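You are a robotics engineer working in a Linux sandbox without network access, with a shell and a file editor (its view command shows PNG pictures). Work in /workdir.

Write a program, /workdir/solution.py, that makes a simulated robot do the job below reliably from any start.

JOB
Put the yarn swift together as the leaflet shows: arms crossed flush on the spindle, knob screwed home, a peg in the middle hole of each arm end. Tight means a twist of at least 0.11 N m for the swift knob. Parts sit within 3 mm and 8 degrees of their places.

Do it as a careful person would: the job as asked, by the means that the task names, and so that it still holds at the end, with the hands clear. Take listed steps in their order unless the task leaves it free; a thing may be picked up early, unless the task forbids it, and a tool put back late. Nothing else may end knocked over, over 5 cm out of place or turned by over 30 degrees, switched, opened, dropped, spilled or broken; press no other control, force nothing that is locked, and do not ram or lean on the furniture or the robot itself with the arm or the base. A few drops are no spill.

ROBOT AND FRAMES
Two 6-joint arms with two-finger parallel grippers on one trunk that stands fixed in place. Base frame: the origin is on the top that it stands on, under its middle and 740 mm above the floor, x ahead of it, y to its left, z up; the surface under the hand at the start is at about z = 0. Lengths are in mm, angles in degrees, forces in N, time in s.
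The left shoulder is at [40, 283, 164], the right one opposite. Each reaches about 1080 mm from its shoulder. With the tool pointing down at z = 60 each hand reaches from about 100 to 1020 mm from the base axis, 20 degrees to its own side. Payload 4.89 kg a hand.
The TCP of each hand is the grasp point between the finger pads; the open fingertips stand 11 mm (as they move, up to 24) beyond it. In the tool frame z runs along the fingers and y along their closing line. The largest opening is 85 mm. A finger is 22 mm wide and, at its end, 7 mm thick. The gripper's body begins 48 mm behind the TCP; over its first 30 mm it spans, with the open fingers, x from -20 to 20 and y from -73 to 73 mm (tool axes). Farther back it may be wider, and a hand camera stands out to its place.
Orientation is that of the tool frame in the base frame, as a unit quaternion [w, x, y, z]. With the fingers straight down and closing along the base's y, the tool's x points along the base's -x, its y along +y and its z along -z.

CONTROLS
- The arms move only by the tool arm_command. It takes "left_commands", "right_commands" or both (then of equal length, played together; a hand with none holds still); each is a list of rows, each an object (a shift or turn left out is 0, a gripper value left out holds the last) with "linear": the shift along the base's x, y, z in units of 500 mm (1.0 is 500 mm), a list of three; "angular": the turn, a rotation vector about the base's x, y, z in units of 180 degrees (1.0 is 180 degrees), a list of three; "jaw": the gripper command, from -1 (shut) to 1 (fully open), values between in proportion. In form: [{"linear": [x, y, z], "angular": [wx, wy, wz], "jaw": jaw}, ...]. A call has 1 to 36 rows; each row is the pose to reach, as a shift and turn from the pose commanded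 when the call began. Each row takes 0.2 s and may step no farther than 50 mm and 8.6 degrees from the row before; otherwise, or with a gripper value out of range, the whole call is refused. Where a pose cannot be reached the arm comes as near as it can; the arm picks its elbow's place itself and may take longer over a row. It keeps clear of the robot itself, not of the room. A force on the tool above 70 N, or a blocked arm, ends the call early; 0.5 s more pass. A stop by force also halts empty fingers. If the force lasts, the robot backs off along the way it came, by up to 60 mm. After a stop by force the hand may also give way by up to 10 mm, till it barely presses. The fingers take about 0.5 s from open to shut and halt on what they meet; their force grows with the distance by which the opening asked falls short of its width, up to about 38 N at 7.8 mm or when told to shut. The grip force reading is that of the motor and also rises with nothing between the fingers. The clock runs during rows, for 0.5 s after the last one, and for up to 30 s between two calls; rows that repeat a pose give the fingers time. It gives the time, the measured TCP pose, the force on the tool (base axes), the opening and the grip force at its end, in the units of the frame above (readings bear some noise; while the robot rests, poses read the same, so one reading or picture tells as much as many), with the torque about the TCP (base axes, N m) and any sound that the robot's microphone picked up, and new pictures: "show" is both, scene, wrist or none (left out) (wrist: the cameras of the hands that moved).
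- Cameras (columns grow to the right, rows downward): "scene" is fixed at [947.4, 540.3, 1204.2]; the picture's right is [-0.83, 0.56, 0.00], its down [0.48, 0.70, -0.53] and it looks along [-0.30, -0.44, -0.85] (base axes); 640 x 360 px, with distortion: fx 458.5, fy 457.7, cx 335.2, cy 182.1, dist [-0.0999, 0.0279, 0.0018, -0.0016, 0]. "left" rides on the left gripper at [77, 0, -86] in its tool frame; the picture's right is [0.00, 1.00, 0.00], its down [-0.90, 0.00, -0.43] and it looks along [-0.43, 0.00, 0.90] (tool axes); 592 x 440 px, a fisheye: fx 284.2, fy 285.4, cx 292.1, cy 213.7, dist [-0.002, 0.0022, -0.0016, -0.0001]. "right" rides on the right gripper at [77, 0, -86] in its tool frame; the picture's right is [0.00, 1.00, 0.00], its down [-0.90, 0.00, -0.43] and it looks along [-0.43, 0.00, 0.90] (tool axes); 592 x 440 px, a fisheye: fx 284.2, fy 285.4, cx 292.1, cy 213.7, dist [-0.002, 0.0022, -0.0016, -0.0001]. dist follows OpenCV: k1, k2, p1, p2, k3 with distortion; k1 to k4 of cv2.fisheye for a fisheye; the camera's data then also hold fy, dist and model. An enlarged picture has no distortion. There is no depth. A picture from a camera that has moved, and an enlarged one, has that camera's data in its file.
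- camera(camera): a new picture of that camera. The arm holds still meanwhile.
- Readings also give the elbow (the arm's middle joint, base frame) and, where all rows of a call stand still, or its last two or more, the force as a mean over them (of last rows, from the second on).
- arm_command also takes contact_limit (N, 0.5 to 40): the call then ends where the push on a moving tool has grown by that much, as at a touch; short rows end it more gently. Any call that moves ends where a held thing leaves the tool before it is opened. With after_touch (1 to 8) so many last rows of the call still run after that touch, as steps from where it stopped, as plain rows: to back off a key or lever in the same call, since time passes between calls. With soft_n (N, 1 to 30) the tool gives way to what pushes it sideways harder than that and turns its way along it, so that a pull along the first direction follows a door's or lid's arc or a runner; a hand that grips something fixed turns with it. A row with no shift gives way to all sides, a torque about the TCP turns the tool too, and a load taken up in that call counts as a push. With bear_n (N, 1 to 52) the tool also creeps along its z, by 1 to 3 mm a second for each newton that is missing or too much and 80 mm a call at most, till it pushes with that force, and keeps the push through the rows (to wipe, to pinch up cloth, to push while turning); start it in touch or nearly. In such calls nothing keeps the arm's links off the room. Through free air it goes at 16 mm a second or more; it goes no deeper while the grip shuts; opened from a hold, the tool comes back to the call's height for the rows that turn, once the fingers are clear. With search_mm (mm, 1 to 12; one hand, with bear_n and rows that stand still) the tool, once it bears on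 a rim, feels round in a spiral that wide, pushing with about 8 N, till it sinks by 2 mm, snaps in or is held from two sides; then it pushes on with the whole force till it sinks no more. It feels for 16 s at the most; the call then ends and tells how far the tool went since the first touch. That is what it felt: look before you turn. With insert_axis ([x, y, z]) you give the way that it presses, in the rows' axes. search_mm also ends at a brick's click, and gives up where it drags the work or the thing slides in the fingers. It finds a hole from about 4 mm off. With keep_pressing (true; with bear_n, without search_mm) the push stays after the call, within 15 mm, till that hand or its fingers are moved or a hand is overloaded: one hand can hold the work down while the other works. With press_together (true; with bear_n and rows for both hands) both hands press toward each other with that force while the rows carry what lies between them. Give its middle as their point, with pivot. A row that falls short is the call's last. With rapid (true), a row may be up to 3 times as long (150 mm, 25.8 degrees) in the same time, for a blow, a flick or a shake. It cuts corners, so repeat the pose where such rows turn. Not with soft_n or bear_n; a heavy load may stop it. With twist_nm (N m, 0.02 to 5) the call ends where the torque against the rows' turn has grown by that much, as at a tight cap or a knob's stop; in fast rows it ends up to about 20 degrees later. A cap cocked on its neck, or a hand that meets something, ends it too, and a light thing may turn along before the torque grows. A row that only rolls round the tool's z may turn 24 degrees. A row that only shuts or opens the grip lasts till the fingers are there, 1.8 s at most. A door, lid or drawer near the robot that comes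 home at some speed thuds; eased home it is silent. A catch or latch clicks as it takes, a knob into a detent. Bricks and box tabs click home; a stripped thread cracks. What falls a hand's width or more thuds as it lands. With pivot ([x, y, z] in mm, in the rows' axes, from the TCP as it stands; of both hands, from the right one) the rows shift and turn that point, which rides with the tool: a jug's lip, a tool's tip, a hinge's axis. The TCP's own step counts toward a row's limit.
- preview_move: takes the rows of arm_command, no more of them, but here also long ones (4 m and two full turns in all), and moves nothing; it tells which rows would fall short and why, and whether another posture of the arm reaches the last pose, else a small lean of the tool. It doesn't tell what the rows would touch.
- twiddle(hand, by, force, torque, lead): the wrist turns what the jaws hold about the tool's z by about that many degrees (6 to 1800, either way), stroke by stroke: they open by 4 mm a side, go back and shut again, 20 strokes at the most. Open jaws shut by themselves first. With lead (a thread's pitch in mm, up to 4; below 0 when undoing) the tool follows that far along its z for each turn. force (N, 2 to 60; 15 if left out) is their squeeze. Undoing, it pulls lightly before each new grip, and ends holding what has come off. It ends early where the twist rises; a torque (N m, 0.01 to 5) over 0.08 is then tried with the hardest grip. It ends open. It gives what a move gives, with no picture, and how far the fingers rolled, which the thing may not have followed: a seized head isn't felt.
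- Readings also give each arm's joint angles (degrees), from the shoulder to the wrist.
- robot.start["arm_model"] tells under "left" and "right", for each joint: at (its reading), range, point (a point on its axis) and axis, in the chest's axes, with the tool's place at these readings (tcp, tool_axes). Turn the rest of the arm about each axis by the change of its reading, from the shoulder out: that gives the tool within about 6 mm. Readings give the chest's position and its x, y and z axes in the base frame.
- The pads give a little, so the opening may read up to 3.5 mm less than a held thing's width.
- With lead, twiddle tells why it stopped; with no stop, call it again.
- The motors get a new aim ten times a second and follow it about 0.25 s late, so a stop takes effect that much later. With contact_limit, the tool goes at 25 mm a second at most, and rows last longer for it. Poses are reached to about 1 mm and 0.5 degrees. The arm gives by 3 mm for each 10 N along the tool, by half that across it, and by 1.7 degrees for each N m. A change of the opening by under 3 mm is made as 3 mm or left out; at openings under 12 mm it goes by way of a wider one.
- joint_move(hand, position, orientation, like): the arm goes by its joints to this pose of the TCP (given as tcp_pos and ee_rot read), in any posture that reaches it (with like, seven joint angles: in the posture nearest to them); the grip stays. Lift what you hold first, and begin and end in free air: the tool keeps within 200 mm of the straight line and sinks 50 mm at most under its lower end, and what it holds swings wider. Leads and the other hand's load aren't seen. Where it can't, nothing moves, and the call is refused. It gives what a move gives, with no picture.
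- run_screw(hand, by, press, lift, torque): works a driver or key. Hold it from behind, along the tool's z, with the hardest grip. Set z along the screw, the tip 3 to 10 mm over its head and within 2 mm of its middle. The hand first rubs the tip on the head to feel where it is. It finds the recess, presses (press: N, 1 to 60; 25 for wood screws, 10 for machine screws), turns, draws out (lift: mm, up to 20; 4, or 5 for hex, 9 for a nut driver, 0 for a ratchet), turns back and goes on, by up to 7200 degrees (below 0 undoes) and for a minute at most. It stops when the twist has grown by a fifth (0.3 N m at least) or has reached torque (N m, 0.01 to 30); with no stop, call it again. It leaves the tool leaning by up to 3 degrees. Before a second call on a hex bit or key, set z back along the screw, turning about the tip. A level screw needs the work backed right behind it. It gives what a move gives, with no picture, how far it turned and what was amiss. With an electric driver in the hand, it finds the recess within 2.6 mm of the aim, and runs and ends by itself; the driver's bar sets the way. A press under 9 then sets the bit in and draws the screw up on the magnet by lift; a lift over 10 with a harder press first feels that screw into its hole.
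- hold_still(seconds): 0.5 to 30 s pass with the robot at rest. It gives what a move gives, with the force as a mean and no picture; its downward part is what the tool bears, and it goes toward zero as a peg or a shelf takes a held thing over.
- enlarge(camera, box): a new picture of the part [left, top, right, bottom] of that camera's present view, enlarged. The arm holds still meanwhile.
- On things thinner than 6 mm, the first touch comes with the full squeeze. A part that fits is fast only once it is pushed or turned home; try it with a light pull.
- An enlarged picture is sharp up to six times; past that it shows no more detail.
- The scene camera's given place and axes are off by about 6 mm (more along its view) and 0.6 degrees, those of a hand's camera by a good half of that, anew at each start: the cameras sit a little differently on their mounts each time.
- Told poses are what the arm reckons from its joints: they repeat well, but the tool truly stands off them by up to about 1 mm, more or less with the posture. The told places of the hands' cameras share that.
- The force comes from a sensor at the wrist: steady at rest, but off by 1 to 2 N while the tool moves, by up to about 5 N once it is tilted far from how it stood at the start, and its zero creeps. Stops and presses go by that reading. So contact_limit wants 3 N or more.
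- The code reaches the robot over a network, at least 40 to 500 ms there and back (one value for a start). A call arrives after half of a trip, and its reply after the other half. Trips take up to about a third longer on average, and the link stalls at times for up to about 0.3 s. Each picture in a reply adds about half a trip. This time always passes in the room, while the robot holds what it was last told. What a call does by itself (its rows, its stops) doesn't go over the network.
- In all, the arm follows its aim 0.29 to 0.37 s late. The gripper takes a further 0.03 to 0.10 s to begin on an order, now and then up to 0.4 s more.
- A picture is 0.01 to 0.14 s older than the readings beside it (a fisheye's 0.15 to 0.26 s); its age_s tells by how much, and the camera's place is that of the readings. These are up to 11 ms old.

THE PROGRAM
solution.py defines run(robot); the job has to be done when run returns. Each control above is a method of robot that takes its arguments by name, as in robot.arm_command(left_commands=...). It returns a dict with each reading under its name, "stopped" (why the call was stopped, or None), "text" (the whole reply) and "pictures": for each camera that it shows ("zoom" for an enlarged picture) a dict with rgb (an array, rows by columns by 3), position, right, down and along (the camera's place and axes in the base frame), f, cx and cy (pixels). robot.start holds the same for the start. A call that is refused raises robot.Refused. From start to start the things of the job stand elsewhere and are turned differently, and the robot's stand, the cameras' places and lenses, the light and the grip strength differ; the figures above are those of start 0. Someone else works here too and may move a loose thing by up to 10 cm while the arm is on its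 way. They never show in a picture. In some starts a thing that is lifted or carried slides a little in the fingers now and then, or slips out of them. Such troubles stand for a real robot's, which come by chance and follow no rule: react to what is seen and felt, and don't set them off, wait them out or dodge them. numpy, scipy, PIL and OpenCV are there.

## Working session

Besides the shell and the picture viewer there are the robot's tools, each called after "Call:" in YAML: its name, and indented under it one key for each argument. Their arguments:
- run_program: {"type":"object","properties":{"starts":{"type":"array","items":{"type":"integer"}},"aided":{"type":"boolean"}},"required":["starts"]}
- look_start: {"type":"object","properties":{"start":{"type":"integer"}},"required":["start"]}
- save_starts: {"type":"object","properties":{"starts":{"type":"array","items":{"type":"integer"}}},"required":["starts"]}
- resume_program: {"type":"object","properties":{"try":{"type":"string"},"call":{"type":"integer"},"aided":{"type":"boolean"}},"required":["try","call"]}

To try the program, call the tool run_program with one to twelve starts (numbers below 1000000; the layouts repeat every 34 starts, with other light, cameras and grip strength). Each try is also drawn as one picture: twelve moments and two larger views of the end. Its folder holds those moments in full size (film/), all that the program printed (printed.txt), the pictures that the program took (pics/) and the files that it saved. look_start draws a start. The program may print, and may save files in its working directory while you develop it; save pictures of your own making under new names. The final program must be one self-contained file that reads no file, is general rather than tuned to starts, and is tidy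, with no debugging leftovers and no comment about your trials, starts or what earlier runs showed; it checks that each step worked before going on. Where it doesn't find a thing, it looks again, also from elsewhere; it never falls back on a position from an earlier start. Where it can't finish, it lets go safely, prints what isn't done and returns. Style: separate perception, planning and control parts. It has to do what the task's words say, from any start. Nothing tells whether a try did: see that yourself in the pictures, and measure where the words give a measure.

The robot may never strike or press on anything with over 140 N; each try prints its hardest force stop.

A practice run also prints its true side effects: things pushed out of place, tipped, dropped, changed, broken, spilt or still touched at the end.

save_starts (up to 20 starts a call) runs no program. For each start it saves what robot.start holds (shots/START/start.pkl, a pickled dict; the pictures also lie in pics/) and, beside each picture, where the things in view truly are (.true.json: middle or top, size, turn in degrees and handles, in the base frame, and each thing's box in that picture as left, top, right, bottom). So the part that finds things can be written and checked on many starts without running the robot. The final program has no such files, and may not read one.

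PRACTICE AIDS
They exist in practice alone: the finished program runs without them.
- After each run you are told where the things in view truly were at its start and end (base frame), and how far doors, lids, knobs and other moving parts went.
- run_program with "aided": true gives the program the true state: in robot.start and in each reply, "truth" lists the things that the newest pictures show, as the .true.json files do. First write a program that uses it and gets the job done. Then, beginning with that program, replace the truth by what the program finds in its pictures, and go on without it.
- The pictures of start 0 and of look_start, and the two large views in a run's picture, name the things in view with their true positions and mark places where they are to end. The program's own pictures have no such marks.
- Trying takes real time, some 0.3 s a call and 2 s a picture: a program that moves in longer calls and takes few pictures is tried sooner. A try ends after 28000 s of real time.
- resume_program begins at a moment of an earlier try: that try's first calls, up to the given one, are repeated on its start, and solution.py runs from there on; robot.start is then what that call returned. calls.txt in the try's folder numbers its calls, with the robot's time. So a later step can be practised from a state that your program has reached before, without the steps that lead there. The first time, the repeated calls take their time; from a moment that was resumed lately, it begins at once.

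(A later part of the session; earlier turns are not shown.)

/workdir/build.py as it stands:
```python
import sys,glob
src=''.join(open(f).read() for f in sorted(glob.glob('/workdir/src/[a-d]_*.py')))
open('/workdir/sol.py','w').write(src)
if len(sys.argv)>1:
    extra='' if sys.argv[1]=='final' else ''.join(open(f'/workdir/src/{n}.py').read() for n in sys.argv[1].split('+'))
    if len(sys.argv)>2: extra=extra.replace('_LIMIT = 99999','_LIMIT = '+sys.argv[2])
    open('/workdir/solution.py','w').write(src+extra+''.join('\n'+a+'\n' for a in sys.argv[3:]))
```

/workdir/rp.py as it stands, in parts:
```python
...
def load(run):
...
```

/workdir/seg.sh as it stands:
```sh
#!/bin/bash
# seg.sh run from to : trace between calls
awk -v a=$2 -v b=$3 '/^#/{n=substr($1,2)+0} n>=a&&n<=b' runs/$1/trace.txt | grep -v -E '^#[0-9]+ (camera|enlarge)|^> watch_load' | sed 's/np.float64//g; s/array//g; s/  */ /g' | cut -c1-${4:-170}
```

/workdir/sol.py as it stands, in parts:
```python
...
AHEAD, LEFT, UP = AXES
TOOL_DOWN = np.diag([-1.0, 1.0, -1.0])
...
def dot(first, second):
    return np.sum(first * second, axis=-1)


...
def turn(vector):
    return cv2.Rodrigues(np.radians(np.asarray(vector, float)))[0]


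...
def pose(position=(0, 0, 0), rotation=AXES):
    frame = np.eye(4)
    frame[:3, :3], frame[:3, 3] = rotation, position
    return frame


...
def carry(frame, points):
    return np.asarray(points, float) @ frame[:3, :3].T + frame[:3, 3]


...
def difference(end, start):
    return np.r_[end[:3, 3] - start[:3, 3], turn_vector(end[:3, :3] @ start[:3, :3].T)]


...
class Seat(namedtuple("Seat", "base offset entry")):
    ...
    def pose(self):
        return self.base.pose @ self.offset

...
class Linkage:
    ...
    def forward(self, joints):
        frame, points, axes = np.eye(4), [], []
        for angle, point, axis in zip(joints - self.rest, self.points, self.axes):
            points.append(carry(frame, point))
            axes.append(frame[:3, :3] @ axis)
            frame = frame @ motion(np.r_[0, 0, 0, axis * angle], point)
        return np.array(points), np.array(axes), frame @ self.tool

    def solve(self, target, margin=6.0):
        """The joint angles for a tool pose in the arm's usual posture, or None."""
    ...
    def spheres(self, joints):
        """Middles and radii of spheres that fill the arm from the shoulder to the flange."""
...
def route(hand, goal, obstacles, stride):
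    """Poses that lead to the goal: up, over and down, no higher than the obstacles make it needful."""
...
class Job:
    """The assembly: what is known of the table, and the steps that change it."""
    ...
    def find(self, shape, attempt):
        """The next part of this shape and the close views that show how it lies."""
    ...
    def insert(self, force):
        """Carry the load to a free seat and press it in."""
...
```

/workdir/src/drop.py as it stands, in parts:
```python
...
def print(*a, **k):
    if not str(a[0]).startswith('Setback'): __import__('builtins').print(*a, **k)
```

```bash
cd /workdir && ./seg.sh 020_start15 58 73 330 | grep -v '^>' | grep -v 'fit:' | tail -22; echo; ./seg.sh 020_start27 348 356 330 | grep -v '^>' | grep -v 'fit:' | tail -16; echo; ./seg.sh 020_start9 562 566 330 | grep -v '^>' | grep -v 'fit:'
```

```text
#59 t121.2 r n11 [579.3, -62.3, 114.8] j6=-17.6 F[0.22, -0.35, 0.77] T[0.05, 0.02, 0.01] w45.1 g0.1 
#61 t122.9 r n3 [581.3, -60.7, 102.8] j6=-18.0 F[-0.16, -0.36, 0.77] T[0.04, -0.03, 0.0] w45.1 g0.0 
#62 t126.0 r n12 [586.3, -60.1, 58.3] j6=-18.2 F[-0.26, -0.31, 1.06] T[0.06, -0.02, -0.02] w45.1 g0.0 
#64 t127.7 r n3 [585.9, -59.2, 54.5] j6=-17.4 F[0.11, -0.48, 0.7] T[0.07, 0.04, -0.02] w45.1 g0.0 
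#65 t129.2 r n3 [585.9, -59.3, 54.7] j6=-17.4 F[-0.29, -0.59, 0.64] T[0.08, -0.01, -0.02] w28.0 g27.8 
#66 t131.4 r n7 [583.7, -60.3, 75.8] j6=-17.4 F[-0.28, 0.17, -1.24] T[0.01, -0.08, -0.03] w28.0 g27.5 
 watch_load: [-75.07 0.63 -16.89] h-0.0 t[-140.6 -111.3]
 plan_rest: [ 284.9 -295.5 41.1] [([69., 0., -0.]), (180.0)]
#69 t140.7 r n26 [389.7, -212.0, 137.6] j6=78.5 F[-1.2, -1.4, -0.7] T[-0.02, -0.19, -0.19] w28.0 g27.6 
#70 t143.7 r n19 [302.5, -281.6, 136.6] j6=96.5 F[-2.0, 0.1, -1.2] T[-0.04, -0.23, -0.49] w28.0 g27.8 ["right hand out of reach, approached as far as the arm can: row 11 (row 11: the arm would meet the robot's body; short by 10.0 mm and 6.0 degrees)"]
! put_down: the right arm fell short of its aim
! mount: the right arm fell short of its aim
 plan_rest: [ 284.9 -295.5 41.1] [([69., 0., -0.]), (180.0)]
#71 t147.2 r n10 [302.6, -281.6, 136.6] j6=96.5 F[-2.6, -0.1, -1.0] T[-0.04, -0.23, -0.54] w28.0 g27.7 ["right hand out of reach, approached as far as the arm can: row 2 (row 2: the arm would meet the robot's body; short by 21.0 mm and 3.0 degrees)"]
! put_down: the right arm fell short of its aim
! free_hand: the right arm fell short of its aim
 plan_rest: [ 284.9 -295.5 41.1] [([69., 0., -0.]), (180.0)]
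#72 t150.7 r n10 [302.6, -281.6, 136.6] j6=96.5 F[-2.2, -0.3, -0.9] T[-0.04, -0.22, -0.49] w28.0 g27.8 ["right hand out of reach, approached as far as the arm can: row 2 (row 2: the arm would meet the robot's body; short by 21.0 mm and 3.0 degrees)"]
! put_down: the right arm fell short of its aim
! free_hand: the right arm fell short of its aim
#73 t151.7 r n21 [302.3, -282.0, 135.0] j6=96.5 F[-2.0, -0.2, -1.2] T[0.0, -0.23, -0.5] w28.0 g27.8 ["right hand out of reach, approached as far as the arm can: row 1 (row 1: the arm would meet the robot's body; short by 3.0 mm and 0.0 degrees)"]
! free_hand: the right arm fell short of its aim

#351 t720.7 l n7 [296.8, 172.8, 48.8] j6=30.9 F[0.15, -0.49, -0.16] T[0.11, 0.05, -0.04] w32.8 g19.5 
 watch_load: [ 5.83 -0.08 -9.83] h-0.2 t[ 0.8 -154.9]
 plan_rest: [305. 219. 25.7] [([-64., 17., 0.]), (75.0)]
#353 t724.9 l n20 [298.0, 178.3, 47.6] j6=31.6 F[0.4, -0.4, 0.3] T[0.11, 0.09, -0.04] w32.8 g20.2 ["left hand out of reach, approached as far as the arm can: row 4 (row 4: the arm would meet the robot's body; short by 3.0 mm and 7.0 degrees)"]
! put_down: the left arm fell short of its aim
! mount: the left arm fell short of its aim
 plan_rest: [305. 219. 25.7] [([-64., 17., 0.]), (75.0)]
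#354 t728.1 l n18 [298.1, 178.3, 47.6] j6=31.6 F[0.4, -0.7, 0.4] T[0.15, 0.11, -0.04] w32.8 g19.7 ["left hand out of reach, approached as far as the arm can: row 2 (row 2: the arm would meet the robot's body; short by 3.0 mm and 7.0 degrees)"]
! put_down: the left arm fell short of its aim
! free_hand: the left arm fell short of its aim
 plan_rest: [305. 219. 25.7] [([-64., 17., 0.]), (75.0)]
#355 t731.2 l n18 [298.1, 178.3, 47.7] j6=31.6 F[0.3, -0.4, 0.6] T[0.12, 0.11, -0.04] w32.8 g19.5 ["left hand out of reach, approached as far as the arm can: row 2 (row 2: the arm would meet the robot's body; short by 3.0 mm and 7.0 degrees)"]
! put_down: the left arm fell short of its aim
! free_hand: the left arm fell short of its aim
#356 t732.3 l n6 [298.1, 178.3, 47.7] j6=31.6 F[0.2, -0.5, 0.4] T[0.13, 0.07, -0.03] w32.8 g20.1 ["left hand out of reach, approached as far as the arm can: row 1 (row 1: the arm would meet the robot's body; short by 3.0 mm and 0.0 degrees)"]
! free_hand: the left arm fell short of its aim

#562 t1277.8 l n7 [360.1, 17.3, 55.3] j6=69.7 F[-0.55, 0.31, -0.63] T[-0.05, -0.11, -0.05] w32.7 g40.9 
 watch_load: [ 12.57 0.49 -18.28] h-76.3 t[ -0.1 -85.4]
 plan_rest: [300.5 336.2 20.8] [([-69., 0., 0.]), (90.0)]
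#564 t1285.0 l n27 [310.7, 283.1, 137.2] j6=17.5 F[0.0, 1.2, -0.1] T[0.0, -0.07, -0.01] w32.7 g40.6 ["left hand out of reach, approached as far as the arm can: row 17 (row 17: the arm would meet the robot's body; short by 7.0 mm and 2.0 degrees)"]
! put_down: the left arm fell short of its aim
! mount: the left arm fell short of its aim
 plan_rest: [308.6 333.8 20.8] [([-60., 35., 0.]), (60.0)]
#565 t1289.0 l n10 [308.1, 334.5, 36.0] j6=8.2 F[0.02, 1.78, -0.34] T[0.06, -0.02, 0.12] w32.7 g40.7 
#566 t1291.2 l n7 [308.7, 333.6, 24.7] j6=8.3 F[-0.27, 1.89, 0.43] T[0.1, -0.07, 0.18] w32.7 g40.8 
```

```bash
cd /workdir && cat > tmp/q.py <<'E'
import pickle
for run in ('020_start13',):
  L=pickle.load(open(f'runs/{run}/rec.pkl','rb'))
  for i,(n,k,r) in enumerate(L):
    if isinstance(r,dict) and 'leant' in r.get('text',''):
        t=r['text']; print(i,t[t.find('leant')-25:][:70].replace('\n',' '),r['right_tcp_pos'],r['right_joint angles'])
L=pickle.load(open(f'runs/020_start15/rec.pkl','rb'))
print(L[69][2]['text'][:1500]); print(L[70][2]['text'][:1500])
E
python3 tmp/q.py | cut -c1-400 | grep -v '^left_\|^chest'; ./seg.sh 020_start13 968 996 230 | grep -v '^>' | grep -v 'fit:'
```

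```text
940 -70.0] the right forearm leant on something, up to 74 N chest position [313.0, -19.1, 66.5] [48.8, 11.8, 0.0, 124.6, 139.3, 104.5, -99.2]
941 -70.0] the right forearm leant on something, up to 6 N chest position: [302.7, -13.5, 110.1] [50.3, 7.1, 0.0, 121.7, 131.2, 104.6, -97.7]
961 -70.0] the right forearm leant on something, up to 61 N chest position [316.9, -24.3, 34.7] [47.9, 15.6, 0.0, 126.3, 144.3, 104.3, -100.1]
963 -70.0] the right forearm leant on something, up to 4 N chest position: [317.5, -25.7, 31.6] [47.8, 15.9, 0.0, 126.5, 144.9, 104.2, -100.3]
964 -70.0] the right forearm leant on something, up to 5 N chest position: [317.4, -25.8, 31.8] [47.7, 15.8, 0.0, 126.9, 145.6, 104.2, -100.3]
clock: 140.7
right_tcp_pos: [389.7, -212.0, 137.6]
right_ee_rot: [-0.286, 0.719, 0.579, 0.257]
right_contact_force: [-1.2, -1.4, -0.7]
right_ft_torque: [-0.02, -0.19, -0.19]
right_width: 28.0
right_grip_force: 27.6
right_joint angles: [-18.1, -15.5, 0.0, 143.3, 113.3, 46.6, 78.5]
right_elbow: [-45.1, -378.0, 574.0]
right joints allow a turn about the tool's z of: [90.0, -250.0]
clock: 143.7
right_tcp_pos: [302.5, -281.6, 136.6]
right_ee_rot: [-0.535, 0.837, 0.089, 0.064]
right_contact_force: [-2.0, 0.1, -1.2]
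right_ft_torque: [-0.04, -0.23, -0.49]
right_width: 28.0
right_grip_force: 27.8
right_joint angles: [-50.8, -20.4, 0.0, 147.9, 68.6, 54.3, 96.5]
right_elbow: [-27.9, -301.1, 562.1]
right hand out of reach, approached as far as the arm can: row 11 (row 11: the arm would meet the robot's body; short by 10.0 mm and 6.0 degrees)
right joints allow a turn about the tool's z of: [20.0, -30.0]
#968 t2217.3 r n7 [296.1, -274.0, 33.6] j6=-58.9 F[-0.17, 0.2, -2.9] T[-0.17, 0.0, 0.01] w14.0 g33.2 
#969 t2219.0 r n3 [296.2, -274.2, 32.7] j6=-58.9 F[-0.35, 0.3, -2.97] T[-0.2, -0.04, 0.03] w14.0 g32.6 
#970 t2220.7 r n3 [296.3, -274.1, 32.0] j6=-58.9 F[-0.72, 0.25, -1.76] T[-0.18, -0.02, 0.02] w14.0 g33.1 
#971 t2222.4 r n3 [296.3, -274.0, 32.0] j6=-58.9 F[-0.53, 0.28, -1.65] T[-0.17, 0.0, 0.01] w14.0 g32.5 
#972 t2224.2 r n3 [296.3, -274.0, 32.0] j6=-58.9 F[-0.98, -0.14, 0.42] T[-0.17, 0.01, 0.02] w14.0 g32.8 
#973 t2226.1 r n3 [296.0, -274.1, 31.0] j6=-58.9 F[-0.23, 0.33, -2.3] T[-0.19, 0.0, 0.01] w24.8 g0.0 
#974 t2229.2 r n10 [298.8, -262.5, 74.7] j6=-56.9 F[-0.28, 0.22, -3.14] T[-0.17, 0.01, -0.01] w24.8 g0.1 
#975 t2233.5 r n16 [420.2, -130.0, 329.5] j6=21.9 F[-0.31, 1.32, -2.5] T[-0.17, -0.09, -0.02] w24.8 g0.0 
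#977 t2237.1 r n9 [560.4, -240.0, 359.9] j6=5.1 F[0.21, 1.06, -2.66] T[-0.24, -0.01, 0.0] w24.8 g0.0 
 survey: stand [498 -97 0]; pale arm [498 -97 41]; dark arm [498 -97 41]; knob [498 -97 52]; peg [ 437 -217 38]; peg [505 117 10]; peg [443 -98 10]; board [509 259 0]; board [ 514 -368 0]; leaflet [280 12 0]
#979 t2244.0 r n12 [484.2, -16.0, 204.9] j6=30.6 F[0.12, 1.35, -2.75] T[-0.14, 0.01, 0.01] w24.8 g0.1 
#981 t2247.1 r n7 [484.1, 94.0, 204.7] j6=38.9 F[-0.09, 1.55, -2.59] T[-0.18, -0.06, 0.0] w24.8 g0.1 
 best: peg [505.09 117.47 8.07] h-29.5 t[ 77. -44.6] o0.98 e0.94 n480
 plan_grasp: right [463.4 45.4 28.2] [([ 30., -18., 0.]), (-120.0)] direct True
#983 t2253.9 r n23 [446.5, 15.9, 77.6] j6=152.5 F[-0.21, 3.43, -2.19] T[-0.25, -0.11, -0.13] w29.5 g0.1 
#985 t2256.4 r n3 [449.3, 21.4, 67.3] j6=152.9 F[0.03, 3.11, -2.27] T[-0.2, -0.12, -0.11] w29.5 g0.0 
#986 t2259.9 r n12 [462.8, 43.4, 29.6] j6=154.4 F[-0.05, 2.87, -2.43] T[-0.14, -0.14, -0.1] w29.5 g0.1 
#988 t2262.3 r n3 [463.6, 45.7, 27.8] j6=154.6 F[-0.22, 2.75, -2.58] T[-0.15, -0.14, -0.11] w29.5 g0.0 
#989 t2264.3 r n3 [463.8, 45.8, 28.9] j6=154.5 F[-0.1, 3.2, -0.08] T[-0.22, -0.1, -0.13] w14.0 g32.4 
#990 t2266.8 r n7 [457.0, 35.0, 45.9] j6=153.8 F[-0.2, 3.15, -2.59] T[-0.19, -0.11, -0.11] w14.0 g32.8 
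 watch_load: [-55.37 0.64 -64.9 ] h108.8 t[-0. 53.6]
#992 t2273.8 r n25 [552.7, -98.9, 155.7] j6=20.1 F[-0.19, 3.52, -2.36] T[-0.17, -0.13, -0.17] w13.7 g33.2 
DROP peg from [573. -94. 153.]
#993 t2276.6 r n8 [598.2, -161.6, 156.4] j6=-43.7 F[-0.3, 4.1, -2.1] T[-0.16, -0.12, -0.2] w27.7 g0.1 
#994 t2278.3 r n3 [598.1, -161.5, 156.4] j6=-43.5 F[-0.35, 4.09, -2.18] T[-0.19, -0.12, -0.22] w31.0 g0.2 
! insert: dropped
! mount: dropped
#995 t2281.0 r n8 [581.7, -192.2, 183.3] j6=-49.6 F[-0.57, 4.42, -2.19] T[-0.18, -0.15, -0.25] w31.0 g0.1 
#996 t2285.7 r n18 [329.7, -245.5, 650.3] j6=7.9 F[-1.06, 1.13, -2.01] T[-0.2, -0.02, 0.01] w31.0 g0.0 
```

```bash
cd /workdir && cat > src/probe.py <<'E'

import pickle
def run(robot):
    job = Job(robot); rng = np.random.default_rng(1); out = []
    for i in range(700):
        hand = job.hands[i % 2]
        p = np.array([rng.uniform(260, 520), rng.uniform(-250, 560), rng.uniform(20, 200)]) * hand.mirror
        az = rng.uniform(0, 2 * np.pi)
        tool = pose(p, turn(np.array([np.cos(az), np.sin(az), 0]) * rng.uniform(0, 70)) @ turn(UP * rng.uniform(-170, 170)) @ TOOL_DOWN)
        j = hand.linkage.solve(tool)
        if j is None: continue
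        try: poses = route(hand, tool, [], 150.0)
        except Setback: continue
        poses = poses[2::3] + poses[-1:]
        steps = [difference(f, hand.pose) for f in poses]
        rows = [{"linear": list(s[:3] / 500), "angular": list(s[3:] / 180)} for s in steps]
        try: r = robot.preview_move(**{f"{hand.side}_commands": rows})
        except robot.Refused as e: r = {'text': 'REFUSED ' + str(e)}
        out.append((hand.side, poses, j, r))
    pickle.dump(out, open('probe.pkl', 'wb')); print(len(out), out[0][3])
E
python3 build.py probe
```

```text
(no output)
```

Call:
run_program:
  starts: [0]
  aided: true

```text
start 0: the program ran to its end; ended at 70 s after 606 calls; force stops 0; side effects: none; picture: runs/021_start0/film.png
truly, at the start (base frame, mm): swift stand middle [483.0, -63.0, 31.0], turned -79.0 degrees; pale arm middle [494.0, -302.0, 27.0], turned 173.0 degrees; dark arm middle [494.0, -431.0, 22.0], turned 2.0 degrees; swift peg middle [436.0, 209.0, 55.0], turned 100.0 degrees; swift peg middle [423.0, 287.0, 55.0], turned 100.0 degrees; swift peg middle [510.0, 221.0, 55.0], turned 100.0 degrees; swift peg middle [497.0, 300.0, 55.0], turned 100.0 degrees; swift knob middle [612.0, 253.0, 30.0], turned 134.0 degrees; swift peg board middle [503.0, 260.0, 9.0], turned 100.0 degrees; swift arm board middle [490.0, -337.0, 9.0], turned 83.0 degrees; swift leaflet middle [201.0, 14.0, 133.0], turned 90.0 degrees
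truly, at the end (base frame, mm): swift stand middle [483.0, -63.0, 31.0], turned -79.0 degrees; pale arm middle [494.0, -302.0, 27.0], turned 173.0 degrees; dark arm middle [494.0, -431.0, 22.0], turned 2.0 degrees; swift peg middle [436.0, 209.0, 55.0], turned 100.0 degrees; swift peg middle [423.0, 287.0, 55.0], turned 100.0 degrees; swift peg middle [510.0, 221.0, 55.0], turned 100.0 degrees; swift peg middle [497.0, 300.0, 55.0], turned 100.0 degrees; swift knob middle [612.0, 253.0, 30.0], turned 134.0 degrees; swift peg board middle [503.0, 260.0, 9.0], turned 100.0 degrees; swift arm board middle [490.0, -337.0, 9.0], turned 83.0 degrees; swift leaflet middle [201.0, 14.0, 133.0], turned 90.0 degrees
606 {'stopped': None, 'text': 'every row is in reach', 'every row is in reach': '', 'truth': [{'name': 'swift stand', 'centre': [483.0, -63.0, 31.0], 'size': [220.0, 220.0, 62.0], 'yaw': -79.0, 'tilt': 0, 'foot_top_z': [0.0, 62.0]}, {'name': 'pale arm', 'centre': [494.0, -302.0, 27.0], 'size': [360.0, 28.0, 18.0], 'yaw': 173.0, 'tilt': 0, 'foot_top_z': [18.0, 36.0]}, {'name': 'dark arm', 'centre': [494.0, -431.0, 22.0], 'size': [360.0, 28.0, 18.0], 'yaw': 2.0, 'tilt': 18, 'foot_top_z': [0.0, 43.0]}, {'name': 'swift peg', 'centre': [436.0, 209.0, 55.0], 'size': [19.0, 19.0, 98.0], 'yaw': 100.0, 'tilt': 0, 'foot_top_z': [6.0, 104.0]}, {'name': 'swift peg', 'centre': [423.0, 287.0, 55.0], 'size': [19.0, 19.0, 98.0], 'yaw': 100.0, 'tilt': 0, 'foot_top_z': [6.0, 104.0]}, {'name': 'swift peg', 'centre': [510.0, 221.0, 55.0], 'size': [19.0, 19.0, 98.0], 'yaw': 100.0, 'tilt': 0, 'foot_top_z': [6.0, 104.0]}, {'name': 'swift peg', 'centre': [497.0, 300.0, 55.0], 'size': [19.0, 19.0, 98.0], 'yaw': 100.0, 'tilt': 0, 'foot_top_z': [6.0, 104.0]}, {'name': 'swift knob', 'centre':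 [612.0, 253.0, 30.0], 'size': [33.0, 33.0, 23.0], 'yaw': 134.0, 'tilt': 0, 'foot_top_z': [18.0, 41.0]}, {'name': 'swift peg board', 'centre': [503.0, 260.0, 9.0], 'size': [160.0, 240.0, 18.0], 'yaw': 100.0, 'tilt': 0, 'foot_top_z': [0.0, 18.0]}, {'name': 'swift arm board', 'centre': [490.0, -337.0, 9.0], 'size': [150.0, 330.0, 18.0], 'yaw': 83.0, 'tilt': 0, 'foot_top_z': [0.0, 18.0]}, {'name': 'swift leaflet', 'centre': [201.0, 14.0, 133.0], 'size': [420.0, 193.0, 265.0], 'yaw': 90.0, 'tilt': 0, 'foot_top_z': [0.0, 265.0]}], 'pictures': {}}
```

```bash
cd /workdir && cat > tmp/q.py <<'E'
import sys; sys.path.insert(0,'.')
from t6 import *
import re, collections
out=pickle.load(open('runs/021_start0/probe.pkl','rb'))
J=job(0); H={h.side:h for h in J.hands}
print(collections.Counter(re.sub(r'[\d.]+','N',o[3]['text'])[:100] for o in out).most_common(6))
bad=[o for o in out if 'every row' not in o[3]['text']]
print(bad[0][3]['text'][:600])
def feats(h,j):
    pts,ax,tool=h.linkage.forward(j); sp=h.linkage.spheres(j)
    base=pts[0]
    wrist=np.vstack([np.linspace(pts[3],pts[4],5),np.linspace(pts[4],pts[5],5),np.linspace(pts[5],carry(tool,-UP*120),8)])
    elbow = pts[2] + ax[1] * np.dot(pts[1] - pts[2], ax[1])
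    upper=np.linspace(pts[1],elbow,20)
    return norm((wrist-base)[:,:2],axis=1).min(), norm(wrist[:,None]-upper,axis=2).min(), norm(wrist[:,:2],axis=1).min(), wrist[:,0].min(), j[2], j[4]
rows=[]
for side,poses,j,r in out:
    t=r['text']; last=f'row {len(poses)}' in t
    rows.append((*feats(H[side],j),0 if 'every row' in t else 2 if last else 1, 'body' in t))
R=np.array(rows,float)
print(J.hands[0].linkage.points, J.hands[0].linkage.limits)
print(R[R[:,6]>0][np.argsort(-R[R[:,6]>0][:,1])][:60].round())
for k in (0,1,2,3): print(k,np.sort(R[R[:,6]==0][:,k])[:12].round())
E
python3 tmp/q.py
```

```text
[('every row is in reach', 538), ('right hand would fall short: row N, N (row N: the arm would meet the other arm; short by N mm and N ', 15), ("right hand would fall short: row N, N (row N: the arm would meet the robot's body; short by N mm and", 8), ('left hand would fall short: row N, N, N (row N: joint N at its end (N is at the shoulder); short by ', 7), ('right hand would fall short: row N, N (row N: joint N at its end (N is at the shoulder); short by N ', 7), ('right hand would fall short: row N, N, N (row N: the arm would meet the other arm; short by N mm and', 6)]
right hand would fall short: row 5, 6 (row 5: the arm would meet the other arm; short by 16.0 mm and 4.0 degrees; no clear posture reaches the last pose from here; it does with the tool turned by [-1.0, -12.0, 9.0] degrees about the base axes)
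[[ 60.1 419.9 164.1]
 [ 40.3 283.3 164.1]
 [ 57.3 413.2 589.1]
 [436.2 358.4 505. ]
 [418.  232.7 505. ]
 [517.  218.4 404.9]] [[-170.  170.]
 [ -95.  112.]
 [   2.  164.]
 [ -66.  273.]
 [-170.  170.]
 [-175.  175.]]
[[746. 392. 582. 569.  31.  96.   1.   0.]
 [769. 392. 531. 478.  28. 100.   1.   0.]
 [592. 392. 426. 424.  72.  94.   1.   0.]
 [775. 392. 532. 479.  33.  73.   1.   0.]
 [705. 392. 528. 502.  50. 112.   1.   0.]
 [638. 392. 385. 357.  65.  90.   1.   0.]
 [725. 392. 469. 406.  44.  85.   1.   0.]
 [805. 392. 516. 406.  14. 114.   1.   0.]
 [717. 392. 338. 148.  54. 147.   2.   0.]
 [725. 392. 534. 508.  48.  97.   1.   0.]
 [730. 392. 404. 270.  49. 117.   1.   0.]
 [653. 392. 478. 464.  64.  80.   1.   0.]
 [666. 392. 366. 293.  66. 115.   1.   0.]
 [603. 392. 417. 407.  78.  90.   1.   0.]
 [636. 392. 410. 383.  64. 111.   1.   0.]
 [590. 392. 241. 164.  82. 131.   1.   0.]
 [674. 392. 461. 433.  63.  94.   1.   0.]
 [529. 392. 235. 211.  86.  96.   1.   0.]
 [607. 392. 344. 310.  72.  84.   1.   0.]
 [687. 392. 421. 364.  53. 115.   1.   0.]
 [591. 392. 365. 347.  77. 114.   1.   0.]
 [637. 392. 381. 343.  65. 103.   1.   0.]
 [671. 392. 484. 466.  65.  85.   1.   0.]
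 [594. 392. 357. 335.  82. 144.   1.   0.]
 [655. 392. 384. 334.  66. 137.   1.   0.]
 [741. 392. 430. 320.  47. 126.   1.   0.]
 [714. 392. 408. 313.  54. 137.   1.   0.]
 [743. 392. 538. 503.  30.  84.   1.   0.]
 [723. 392. 372. 224.  54. 136.   1.   0.]
 [627. 392. 414. 394.  71.  79.   1.   0.]
 [606. 392. 246. 152.  73. 120.   1.   0.]
 [512. 391. 377. 377.  93.  86.   1.   0.]
 [658. 391. 386. 345.  54.  88.   1.   0.]
 [527. 391. 407. 407.  95.  92.   1.   0.]
 [681. 391. 584. 583.  47.  97.   1.   0.]
 [534. 390. 496. 490.  96. 137.   1.   0.]
 [537. 388. 167. 104.  98. 138.   1.   0.]
 [496. 386. 335. 334. 100.  93.   1.   0.]
 [442. 373. 748. 386. 108.  64.   1.   0.]
 [445. 366. 231. 231. 111.  73.   1.   0.]
 [396. 356. 191. 190. 115.  88.   1.   0.]
 [417. 354.  51.  48. 116. 150.   1.   0.]
 [424. 347.  95.  92. 118. 149.   1.   1.]
 [403. 336.  75.  75. 121. 154.   1.   1.]
 [322. 324. 249. 223. 124. 108.   1.   0.]
 [321. 318. 277. 247. 126.  81.   1.   0.]
 [279. 315. 641. 249. 127.  56.   1.   0.]
 [356. 313. 225. 213. 127.  67.   1.   0.]
 [335. 295. 201. 184. 131.  75.   1.   0.]
 [320. 294. 176. 153. 131. 117.   1.   0.]
 [218. 285. 537. 243. 133.  76.   1.   0.]
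 [282. 274. 186. 143. 136. 125.   1.   0.]
 [210. 259. 232. 141. 139.  97.   1.   0.]
 [266. 259. 643. 223. 139.  46.   1.   0.]
 [208. 222. 266. 175. 146.  83.   1.   0.]
 [178. 211. 582. 144. 147.  45.   1.   0.]
 [178. 197. 555. 171. 150.  70.   1.   1.]
 [205. 189. 203.  97. 151. 127.   1.   1.]
 [ 30. 179. 377.  87. 153.  84.   1.   1.]
 [156. 166. 283. 155. 155. 142.   1.   1.]]
0 [ 37.  42.  75.  84.  86. 105. 114. 115. 116. 118. 118. 126.]
1 [147. 149. 150. 158. 159. 161. 161. 162. 163. 164. 165. 171.]
2 [124. 145. 146. 149. 151. 157. 157. 158. 170. 175. 179. 186.]
3 [ 58.  59.  92.  94.  96. 100. 101. 102. 103. 104. 105. 115.]
```

```bash
cd /workdir && cat > tmp/q.py <<'E'
import sys; sys.path.insert(0,'.')
from t6 import *
import re, collections
out=pickle.load(open('runs/021_start0/probe.pkl','rb'))
J=job(0); H={h.side:h for h in J.hands}
def feats(h,j):
    pts,ax,tool=h.linkage.forward(j)
    base=pts[0]
    wrist=np.vstack([np.linspace(pts[3],pts[4],5),np.linspace(pts[4],pts[5],5),np.linspace(pts[5],carry(tool,-UP*120),8)])
    elbow = pts[2] + ax[1] * np.dot(pts[1] - pts[2], ax[1])
    upper=np.linspace(pts[1],elbow,20); col=np.vstack([np.linspace(base*[1,1,0],base,8),np.linspace(base,pts[1],8)])
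    return norm(wrist[:,None]-col,axis=2).min(), norm(wrist[:,None]-upper,axis=2).min(), norm(wrist[:,:2],axis=1).min(), wrist[:,0].min(), *j
ok=[];kinds=collections.Counter()
for side,poses,j,r in out:
    t=r['text']
    if 'every row' in t: ok.append(feats(H[side],j)); continue
    rows=[int(x) for x in re.search(r'row ([\d, ]+)',t)[1].replace(',',' ').split()]
    why=re.search(r'\(row \d+: ([^;]*)',t)[1]; kinds[why,len(poses) in rows]+=1
    if 'other arm' not in why and 'joint 6' not in why and 'joint 7' not in why: print(side,rows,len(poses),np.round(feats(H[side],j)).astype(int),poses[-1][:3,3].round(),why[:40], re.search(r'short by[^;)]*',t)[0][9:])
print(kinds)
ok=np.array(ok); print(ok[np.argsort(ok[:,1])[:14]].round().astype(int))
print('cases')
for run,i,s in (('020_start15',70,'right'),('020_start27',353,'left'),('020_start9',564,'left')):
    L=pickle.load(open(f'runs/{run}/rec.pkl','rb')); print(np.round(feats(H[s],np.array(L[i][2][s+'_joint angles'])[H[s].linkage.used])).astype(int))
E
python3 tmp/q.py
```

```text
left [6, 7] 7 [179 179 377  87 -41 -58 153 106  84  63] [298. 414. 143.] the arm would meet the robot's body 5.0 mm and 2.0 degrees
right [3, 4] 4 [  74   74  414   77 -123  -73  153   54   63 -167] [ 280. -530.  117.] the arm would meet the robot's body 111.0 mm and 13.0 degrees
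right [10, 11] 11 [ 205  189  203   97   48   26  151  221  127 -163] [ 343. -124.   83.] the arm would meet the robot's body 8.0 mm and 74.0 degrees
left [10, 11] 11 [204 197 555 171 -54 -11 150 108  70 134] [322. 406.  40.] the arm would meet the robot's body 13.0 mm and 143.0 degrees
left [4, 5, 6] 6 [111 111 552  80 -84 -25 153  70  58 -43] [322. 400. 113.] the arm would meet the robot's body 15.0 mm and 4.0 degrees
right [5, 6] 6 [134 134 433  67 -90 -65 156  74  38 -32] [ 386. -476.  163.] the arm would meet the robot's body 41.0 mm and 11.0 degrees
right [4, 5] 5 [125 122 410  70 -63 -63 144  43  59 -31] [ 272. -264.  192.] the arm would meet the robot's body 40.0 mm and 7.0 degrees
right [4, 5] 5 [403 336  75  75  70  33 121 125 154  76] [291. -38.  26.] the arm would meet the robot's body 69.0 mm and 11.0 degrees
right [9, 10] 10 [ 424  347   95   92   68   37  118  189  149 -109] [342.  88. 105.] the arm would meet the robot's body 7.0 mm and 2.0 degrees
left [4, 5] 5 [ 82  82 430  70 -73 -63 157  44  46 -57] [331. 277. 141.] the arm would meet the robot's body 39.0 mm and 13.0 degrees
right [5, 6] 6 [139 139 388  58 -67 -72 151  59  42  -4] [ 356. -314.  187.] the arm would meet the robot's body 39.0 mm and 12.0 degrees
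left [4] 4 [165 165 457 147 -43 -37 146  65  46 -50] [312. 243. 178.] the arm would meet the robot's body 3.0 mm and 1.0 degrees
right [8, 9] 9 [ 156  166  283  155   22   53  155  246  142 -130] [ 384. -352.   21.] the arm would meet the robot's body 4.0 mm and 2.0 degrees
Counter({('the arm would meet the other arm', True): 27, ('joint 6 at its end (1 is at the shoulder)', True): 27, ("the arm would meet the robot's body", True): 13, ('the arm would meet the other arm', False): 1})
[[ 160  147  416  166  -27  -21  158  149  107 -109]
 [ 161  149  518  166  -49    5  158  178   25  123]
 [ 163  150  409  182  -21  -16  157  156   65  102]
 [ 171  158  420  191  -22  -14  156  193   78 -121]
 [ 172  159  333  205    2   -8  156  135   24  -55]
 [ 175  161  214   59   50   -4  156  191  118  137]
 [ 164  161  358  100  -28  -54  156  112   96  -47]
 [ 176  162  329  171    2  -26  156  134   88  -51]
 [ 176  163  506  170  -46   -9  155  161   89   11]
 [ 177  164  347  194    0  -18  155  161  106  -70]
 [ 174  165  355  134  -16  -42  155  113   54   89]
 [ 186  171  500  133  -55  -28  154  132   79  -51]
 [ 186  172  584   92  -81   -8  154  111   27   40]
 [ 174  174  541  168  -60    9  150   93   64   77]]
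cases
[148 148 493 168 -51 -20 148  69  54  96]
[149 138 279 130  22  -6 160 174  90  32]
[165 165 493 170 -46 -26 147  74  54  18]
```

```bash
cd /workdir && sed -i "s/if 'other arm' not in why and 'joint 6' not in why and 'joint 7' not in why: print/if 'joint 6' in why and kinds[why,True]<9: print/; /^print(kinds)/,\$d" tmp/q.py && python3 tmp/q.py; cat > tmp/q2.py <<'E'
import sys; sys.path.insert(0,'.')
from rp import *
for run,idx in (('020_start1',(612,614)),('020_start13',(250,252)),('020_start30',(450,452)),('020_start9',(179,181,192))):
    L=load(run)
    for i in idx: print(run,i,L[i][0])
E
python3 tmp/q2.py | tr '\n' ';'; echo; ./seg.sh 020_start1 607 614 200 | grep -v '^>'; ./seg.sh 020_start13 245 252 200 | grep -v '^>';  ./seg.sh 020_start30 443 452 200 | grep -v '^>'; ./seg.sh 020_start9 163 200 200 | grep -v '^>' | grep -v standx
```

```text
left [10, 11] 11 [ 337  294  176  153   52   11  131  145  117 -148] [309.  68.  62.] joint 6 at its end (1 is at the shoulder 6.0 mm and 37.0 degrees
left [10, 11, 12] 12 [ 442  356  191  190   53   10  115  135   88 -153] [269. -99. 141.] joint 6 at its end (1 is at the shoulder 6.0 mm and 40.0 degrees
left [10, 11, 12] 12 [ 339  295  201  184   48   21  131  181   75 -153] [ 272. -108.   55.] joint 6 at its end (1 is at the shoulder 6.0 mm and 37.0 degrees
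right [10, 11, 12] 12 [ 619  392  241  164   67   34   82  103  131 -130] [335. 171. 153.] joint 6 at its end (1 is at the shoulder 9.0 mm and 52.0 degrees
right [10, 11] 11 [ 244  222  266  175   30   -7  146  160   83 -166] [316. -86. 103.] joint 6 at its end (1 is at the shoulder 4.0 mm and 20.0 degrees
right [10, 11, 12] 12 [ 309  274  186  143   49    3  136  136  125 -152] [ 305. -143.   88.] joint 6 at its end (1 is at the shoulder 4.0 mm and 34.0 degrees
left [10, 11] 11 [ 373  318  277  247   35    1  126  128   81 -167] [313.  36. 118.] joint 6 at its end (1 is at the shoulder 4.0 mm and 23.0 degrees
right [10, 11, 12] 12 [287 259 643 223 -54   3 139 101  46 126] [ 440. -425.   84.] joint 6 at its end (1 is at the shoulder 6.0 mm and 50.0 degrees

#607 t1233.6 r n9 [560.0, -239.5, 360.3] j6=5.2 F[-0.25, 0.69, 0.08] T[-0.19, -0.13, -0.03] w30.8 g0.2 
 fit: pale armx5 [528. -52.02 41. ] h-8.2 t[-0. -0.] o0.93 e0.97 n2502
 fit: standx1 [528. -52. 0.] h78.7 t[-0. 0.] o0.82 e0.97 n176
 fit: standx6 [529.09 -51.77 0.01] h78.6 t[-0. 0.] o0.91 e0.97 n2675
 survey: stand [529 -52 0]; pale arm [529 -52 41]; dark arm [529 -52 41]; knob [529 -52 51]; peg [663 -71 38]; peg [ 512 -186 38]; peg [ 400 -114 11]; board [476 236 0]; board [ 480 -360 0]; leaflet [
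#609 t1238.7 r n10 [401.6, -256.0, 205.0] j6=4.9 F[-0.42, 0.28, -0.32] T[-0.08, 0.01, -0.01] w30.8 g0.1 
#611 t1241.2 r n7 [401.4, -145.1, 205.0] j6=21.0 F[-0.35, 0.97, -0.18] T[-0.06, -0.06, -0.02] w30.8 g0.1 
 best: peg [ 401.35 -111.61 8.17] h-14.5 t[ 86.4 -22.7] o0.97 e0.92 n483
 plan_grasp: right [ 382.8 -182.5 27.8] [([34., -9., 0.]), (-105.0)] direct True
#613 t1246.8 r n21 [374.4, -216.5, 77.1] j6=91.0 F[-1.91, 2.69, 0.8] T[-0.48, -0.23, -0.16] w30.8 g0.0 
 fit: pegx1 [ 400.96 -112.4 8.18] h-14.4 t[ 86.3 -22.6] o0.00 e0.03 n214
! pick: the peg is no longer where it was
! mount: the peg is no longer where it was
#245 t509.1 l n9 [464.6, 50.2, 400.0] j6=28.3 F[0.44, -1.61, 0.43] T[0.17, 0.09, -0.01] w85.3 g0.0 
 fit: pale armx2 [500.04 -95.91 41. ] h-27.9 t[-0. -0.] o0.96 e0.98 n2103
 fit: standx1 [500. -96. -0.] h60.2 t[0. 0.] o0.83 e0.98 n187
 fit: standx3 [498.57 -95.48 -0.01] h60.3 t[ 0. -0.] o0.95 e0.99 n2291
 survey: stand [499 -95 0]; pale arm [499 -95 41]; dark arm [499 -95 41]; knob [610 328 16]; peg [427 290 6]; peg [444 211 7]; peg [518 227 6]; peg [501 305 7]; board [508 265 0]; board [ 517 -362 0];
#247 t514.6 l n13 [635.8, 272.9, 204.6] j6=1.3 F[1.12, -0.4, 0.07] T[0.07, 0.11, 0.0] w85.3 g0.0 
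#249 t517.8 l n7 [635.1, 382.5, 205.0] j6=-9.7 F[0.61, -0.14, 0.88] T[0.02, 0.08, -0.02] w85.3 g0.0 
 best: knob [610.25 326.58 17.79] h-0.0 t[ 0.1 -1.4] o0.87 e0.99 n335
 plan_grasp: left [609.5 326.5 48.4] [([ 0., -1., 0.]), (-30.0)] direct True
#251 t522.0 l n9 [607.3, 326.3, 108.8] j6=-34.0 F[0.64, -0.59, 0.29] T[0.08, 0.06, 0.02] w49.3 g0.1 
 fit: knobx1 [610.41 325.84 17.83] h-0.0 t[ 0. -1.3] o0.00 e0.08 n168
! pick: the knob is no longer where it was
! mount: the knob is no longer where it was
#444 t1229.0 l n9 [464.9, 49.4, 399.7] j6=27.9 F[-0.37, -0.85, 0.0] T[0.04, -0.05, 0.02] w85.0 g0.0 
 fit: pale armx2 [492.1 36.03 41. ] h-69.5 t[ 0. -0.] o0.99 e0.98 n2154
 fit: standx1 [492. 36. 0.] h20.2 t[0. 0.] o0.86 e0.97 n287
 fit: standx3 [493.31 35.27 -0. ] h20.2 t[-0. 0.] o0.96 e0.99 n2438
 survey: stand [493 35 0]; pale arm [493 35 41]; dark arm [493 35 41]; knob [564 241 16]; peg [451 355 6]; peg [435 277 4]; peg [524 343 5]; peg [511 263 5]; board [516 299 0]; board [ 495 -310 0]; le
#446 t1234.1 l n11 [589.1, 186.3, 204.9] j6=10.6 F[0.14, -0.33, -0.75] T[0.07, -0.06, 0.03] w85.0 g0.1 
#448 t1237.3 l n7 [588.1, 296.1, 204.8] j6=-1.1 F[-0.35, 0.19, -0.57] T[0.09, -0.06, 0.03] w85.0 g0.0 
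 best: knob [564.92 241.73 17.65] h-0.0 t[ 0.2 -0.7] o0.83 e0.98 n336
 plan_grasp: right [564.5 241.6 48.3] [([ 0., -1., 0.]), (-0.0)] direct True
#450 t1243.1 l n17 [329.9, 244.8, 650.2] j6=8.7 F[-1.29, -0.47, -0.07] T[0.05, -0.09, 0.02] w85.0 g0.0 
#451 t1249.0 r n24 [564.2, 241.3, 108.7] j6=43.8 F[-0.66, -0.66, 0.81] T[0.16, -0.15, 0.02] w50.4 g0.0 
 fit: knobx1 [564.92 241.73 17.65] h-0.0 t[ 0.2 -0.7] o0.00 e0.01 n168
! pick: the knob is no longer where it was
! mount: the knob is no longer where it was
#163 t332.0 r n10 [445.9, -574.0, 57.4] j6=-44.2 F[-0.4, 2.57, -4.53] T[0.16, -0.44, -0.3] w39.5 g0.0 
#164 t336.5 r n18 [464.9, -235.2, 398.9] j6=7.2 F[-0.29, -0.06, 0.55] T[0.08, -0.02, 0.02] w39.5 g0.1 
#166 t339.4 r n9 [465.4, -49.9, 400.4] j6=28.3 F[0.24, 0.27, 0.53] T[0.07, 0.0, 0.01] w39.5 g0.0 
 fit: pale armx1 [515.99 -71.95 41. ] h9.2 t[-0. -0.] o0.93 e0.85 n1171
 fit: dark armx1 [ 451.91 -509.12 -1.88] h-63.3 t[-0.7 -0.3] o0.53 e0.64 n1189
 survey: stand [520 -70 0]; pale arm [520 -70 41]; dark arm [ 452 -509 -2]; knob [526 165 15]; peg [365 219 7]; peg [440 239 5]; peg [384 140 7]; peg [457 160 4]; board [447 192 0]; board [ 451 -421 0
#168 t345.7 r n16 [476.5, -454.4, 204.9] j6=-23.3 F[0.19, -0.53, 0.35] T[-0.03, -0.03, 0.03] w39.5 g0.0 
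#170 t348.3 r n7 [477.5, -564.0, 205.3] j6=-37.0 F[-0.05, -0.51, 0.33] T[-0.02, -0.05, 0.02] w39.5 g0.0 
 fit: dark armx1 [ 463.71 -490.72 1.58] h-63.9 t[-0.7 -0.4] o0.49 e0.50 n459
 best: dark arm [ 463.32 -488.95 5.88] h-63.9 t[-64.7 146.2] o0.70 e0.74 n229
! plan_grasp: there is no room to take the dark arm
! pick: there is no room to take the dark arm
! mount: there is no room to take the dark arm
#172 t357.7 r n14 [559.6, -239.7, 359.6] j6=5.5 F[0.09, 0.08, 0.21] T[0.06, -0.02, 0.03] w39.5 g0.1 
#174 t360.7 r n9 [419.9, -130.5, 330.3] j6=21.7 F[0.0, -0.17, 0.21] T[0.12, 0.01, 0.02] w39.5 g0.1 
 fit: pale armx1 [515.99 -71.95 41. ] h8.5 t[-0. -0.] o0.83 e0.71 n985
 fit: dark armx1 [ 436.86 -481.1 -0.15] h-64.2 t[-0.1 -0.1] o0.48 e0.56 n1185
 survey: stand [520 -70 0]; pale arm [520 -70 41]; dark arm [ 437 -481 0]; knob [525 167 15]; peg [457 158 5]; board [447 190 0]; board [ 451 -422 0]; leaflet [336 -96 0]
#176 t366.2 r n13 [461.9, -425.5, 204.5] j6=-20.5 F[0.36, -0.73, 0.2] T[0.03, 0.02, 0.02] w39.5 g0.0 
#178 t368.8 r n7 [462.2, -536.6, 205.3] j6=-34.5 F[-0.16, -0.87, 0.36] T[0.06, -0.07, 0.03] w39.5 g0.0 
 fit: dark armx1 [ 457.09 -480.35 4.61] h-63.5 t[-0.1 -0. ] o0.50 e0.39 n381
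 best: dark arm [ 455.8 -482.36 8.32] h-63.7 t[ 41.8 -84.1] o0.68 e0.68 n423
 plan_grasp: right [ 480.5 -536.4 36.6] [([ 1., -4., 0.]), (-64.0)] direct False
#180 t376.7 r n14 [476.5, -536.9, 96.4] j6=28.3 F[0.24, -0.05, 0.65] T[0.0, 0.01, 0.03] w34.6 g0.0 
 fit: dark armx1 [ 455.62 -486.15 8.28] h-63.5 t[ 42. -84.1] o0.37 e0.46 n141
! pick: the dark arm is no longer where it was
! mount: the dark arm is no longer where it was
#182 t379.6 r n8 [473.1, -537.6, 141.3] j6=27.9 F[0.12, 0.01, -0.13] T[-0.01, 0.0, 0.02] w34.6 g0.0 
#183 t383.2 r n14 [465.2, -234.8, 400.1] j6=6.9 F[-0.11, 0.1, 0.59] T[0.06, -0.02, 0.03] w34.6 g0.0 
#185 t386.2 r n9 [464.5, -49.8, 400.0] j6=28.4 F[0.03, 0.1, 0.46] T[0.05, -0.04, 0.03] w34.6 g0.0 
 fit: pale armx1 [515.99 -71.95 41. ] h9.2 t[-0. -0.] o0.95 e0.88 n1170
 fit: dark armx1 [ 452.2 -509.97 -1.7 ] h-63.3 t[-0.6 -0.3] o0.53 e0.63 n1189
 survey: stand [519 -70 0]; pale arm [519 -70 41]; dark arm [ 452 -510 -2]; knob [524 164 16]; peg [439 239 5]; peg [365 218 7]; peg [384 142 4]; peg [457 159 5]; board [447 191 0]; board [ 451 -421 0
#187 t392.2 r n16 [477.4, -455.3, 204.4] j6=-23.4 F[0.56, -0.67, 0.36] T[0.0, 0.11, 0.04] w34.6 g0.1 
#189 t394.8 r n7 [477.4, -565.2, 205.5] j6=-36.7 F[0.16, -0.37, 0.45] T[-0.03, -0.02, 0.05] w34.6 g0.1 
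 fit: dark armx1 [ 465.5 -497.37 5.65] h-63.5 t[-0. -0.] o0.52 e0.50 n479
 best: dark arm [ 462.86 -491.06 10.08] h-63.7 t[-61.2 148.7] o0.73 e0.64 n288
 plan_grasp: right [ 489.6 -561. 32.2] [([ 7., -18., 0.]), (-63.0)] direct False
#191 t404.5 r n14 [471.7, -568.2, 89.2] j6=15.8 F[0.79, 0.63, -0.47] T[-0.11, 0.09, 0.03] w44.5 g0.1 
 fit: dark armx1 [ 459.51 -481.35 10.2 ] h-64.2 t[-57.9 150. ] o0.91 e0.42 n85
! pick: the dark arm is no longer where it was
! mount: the dark arm is no longer where it was
#193 t407.4 r n8 [458.0, -573.8, 131.5] j6=13.9 F[0.41, 0.91, -1.07] T[-0.15, 0.02, -0.03] w44.5 g0.0 
#194 t411.3 r n15 [559.7, -240.4, 359.8] j6=4.9 F[-0.11, 0.18, 0.68] T[0.05, -0.05, 0.04] w44.5 g0.1 
#196 t414.2 r n9 [420.3, -130.2, 330.0] j6=22.2 F[-0.03, -0.08, 0.31] T[0.1, 0.03, 0.04] w44.5 g0.0 
 fit: pale armx1 [515.99 -71.95 41. ] h8.5 t[-0. -0.] o0.87 e0.70 n988
 fit: dark armx1 [ 435.73 -481.04 -2.58] h-64.1 t[-0.7 -0.3] o0.48 e0.56 n1186
 survey: stand [520 -70 0]; pale arm [520 -70 41]; dark arm [ 436 -481 -3]; knob [525 166 14]; peg [457 159 6]; peg [386 150 -6]; board [447 190 0]; board [ 451 -422 0]; leaflet [336 -96 0]
#198 t419.6 r n13 [460.4, -425.9, 205.0] j6=-20.6 F[0.42, -0.52, 0.35] T[-0.07, 0.01, 0.03] w44.5 g0.1 
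#200 t422.2 r n7 [460.6, -536.2, 205.4] j6=-35.1 F[0.14, -0.34, 0.35] T[-0.08, 0.01, 0.03] w44.5 g0.1 Traceback (most recent call last):
  File "/workdir/tmp/q2.py", line 4, in <module>
    L=load(run)
  File "/workdir/rp.py", line 13, in load
    else: p['file']=files[k]; k+=1; assert c in p['file'],(c,p['file'])
                                           ^^^^^^^^^^^^^^
AssertionError: ('zoom', 'runs/020_start1/pics/1007_right.png')
```

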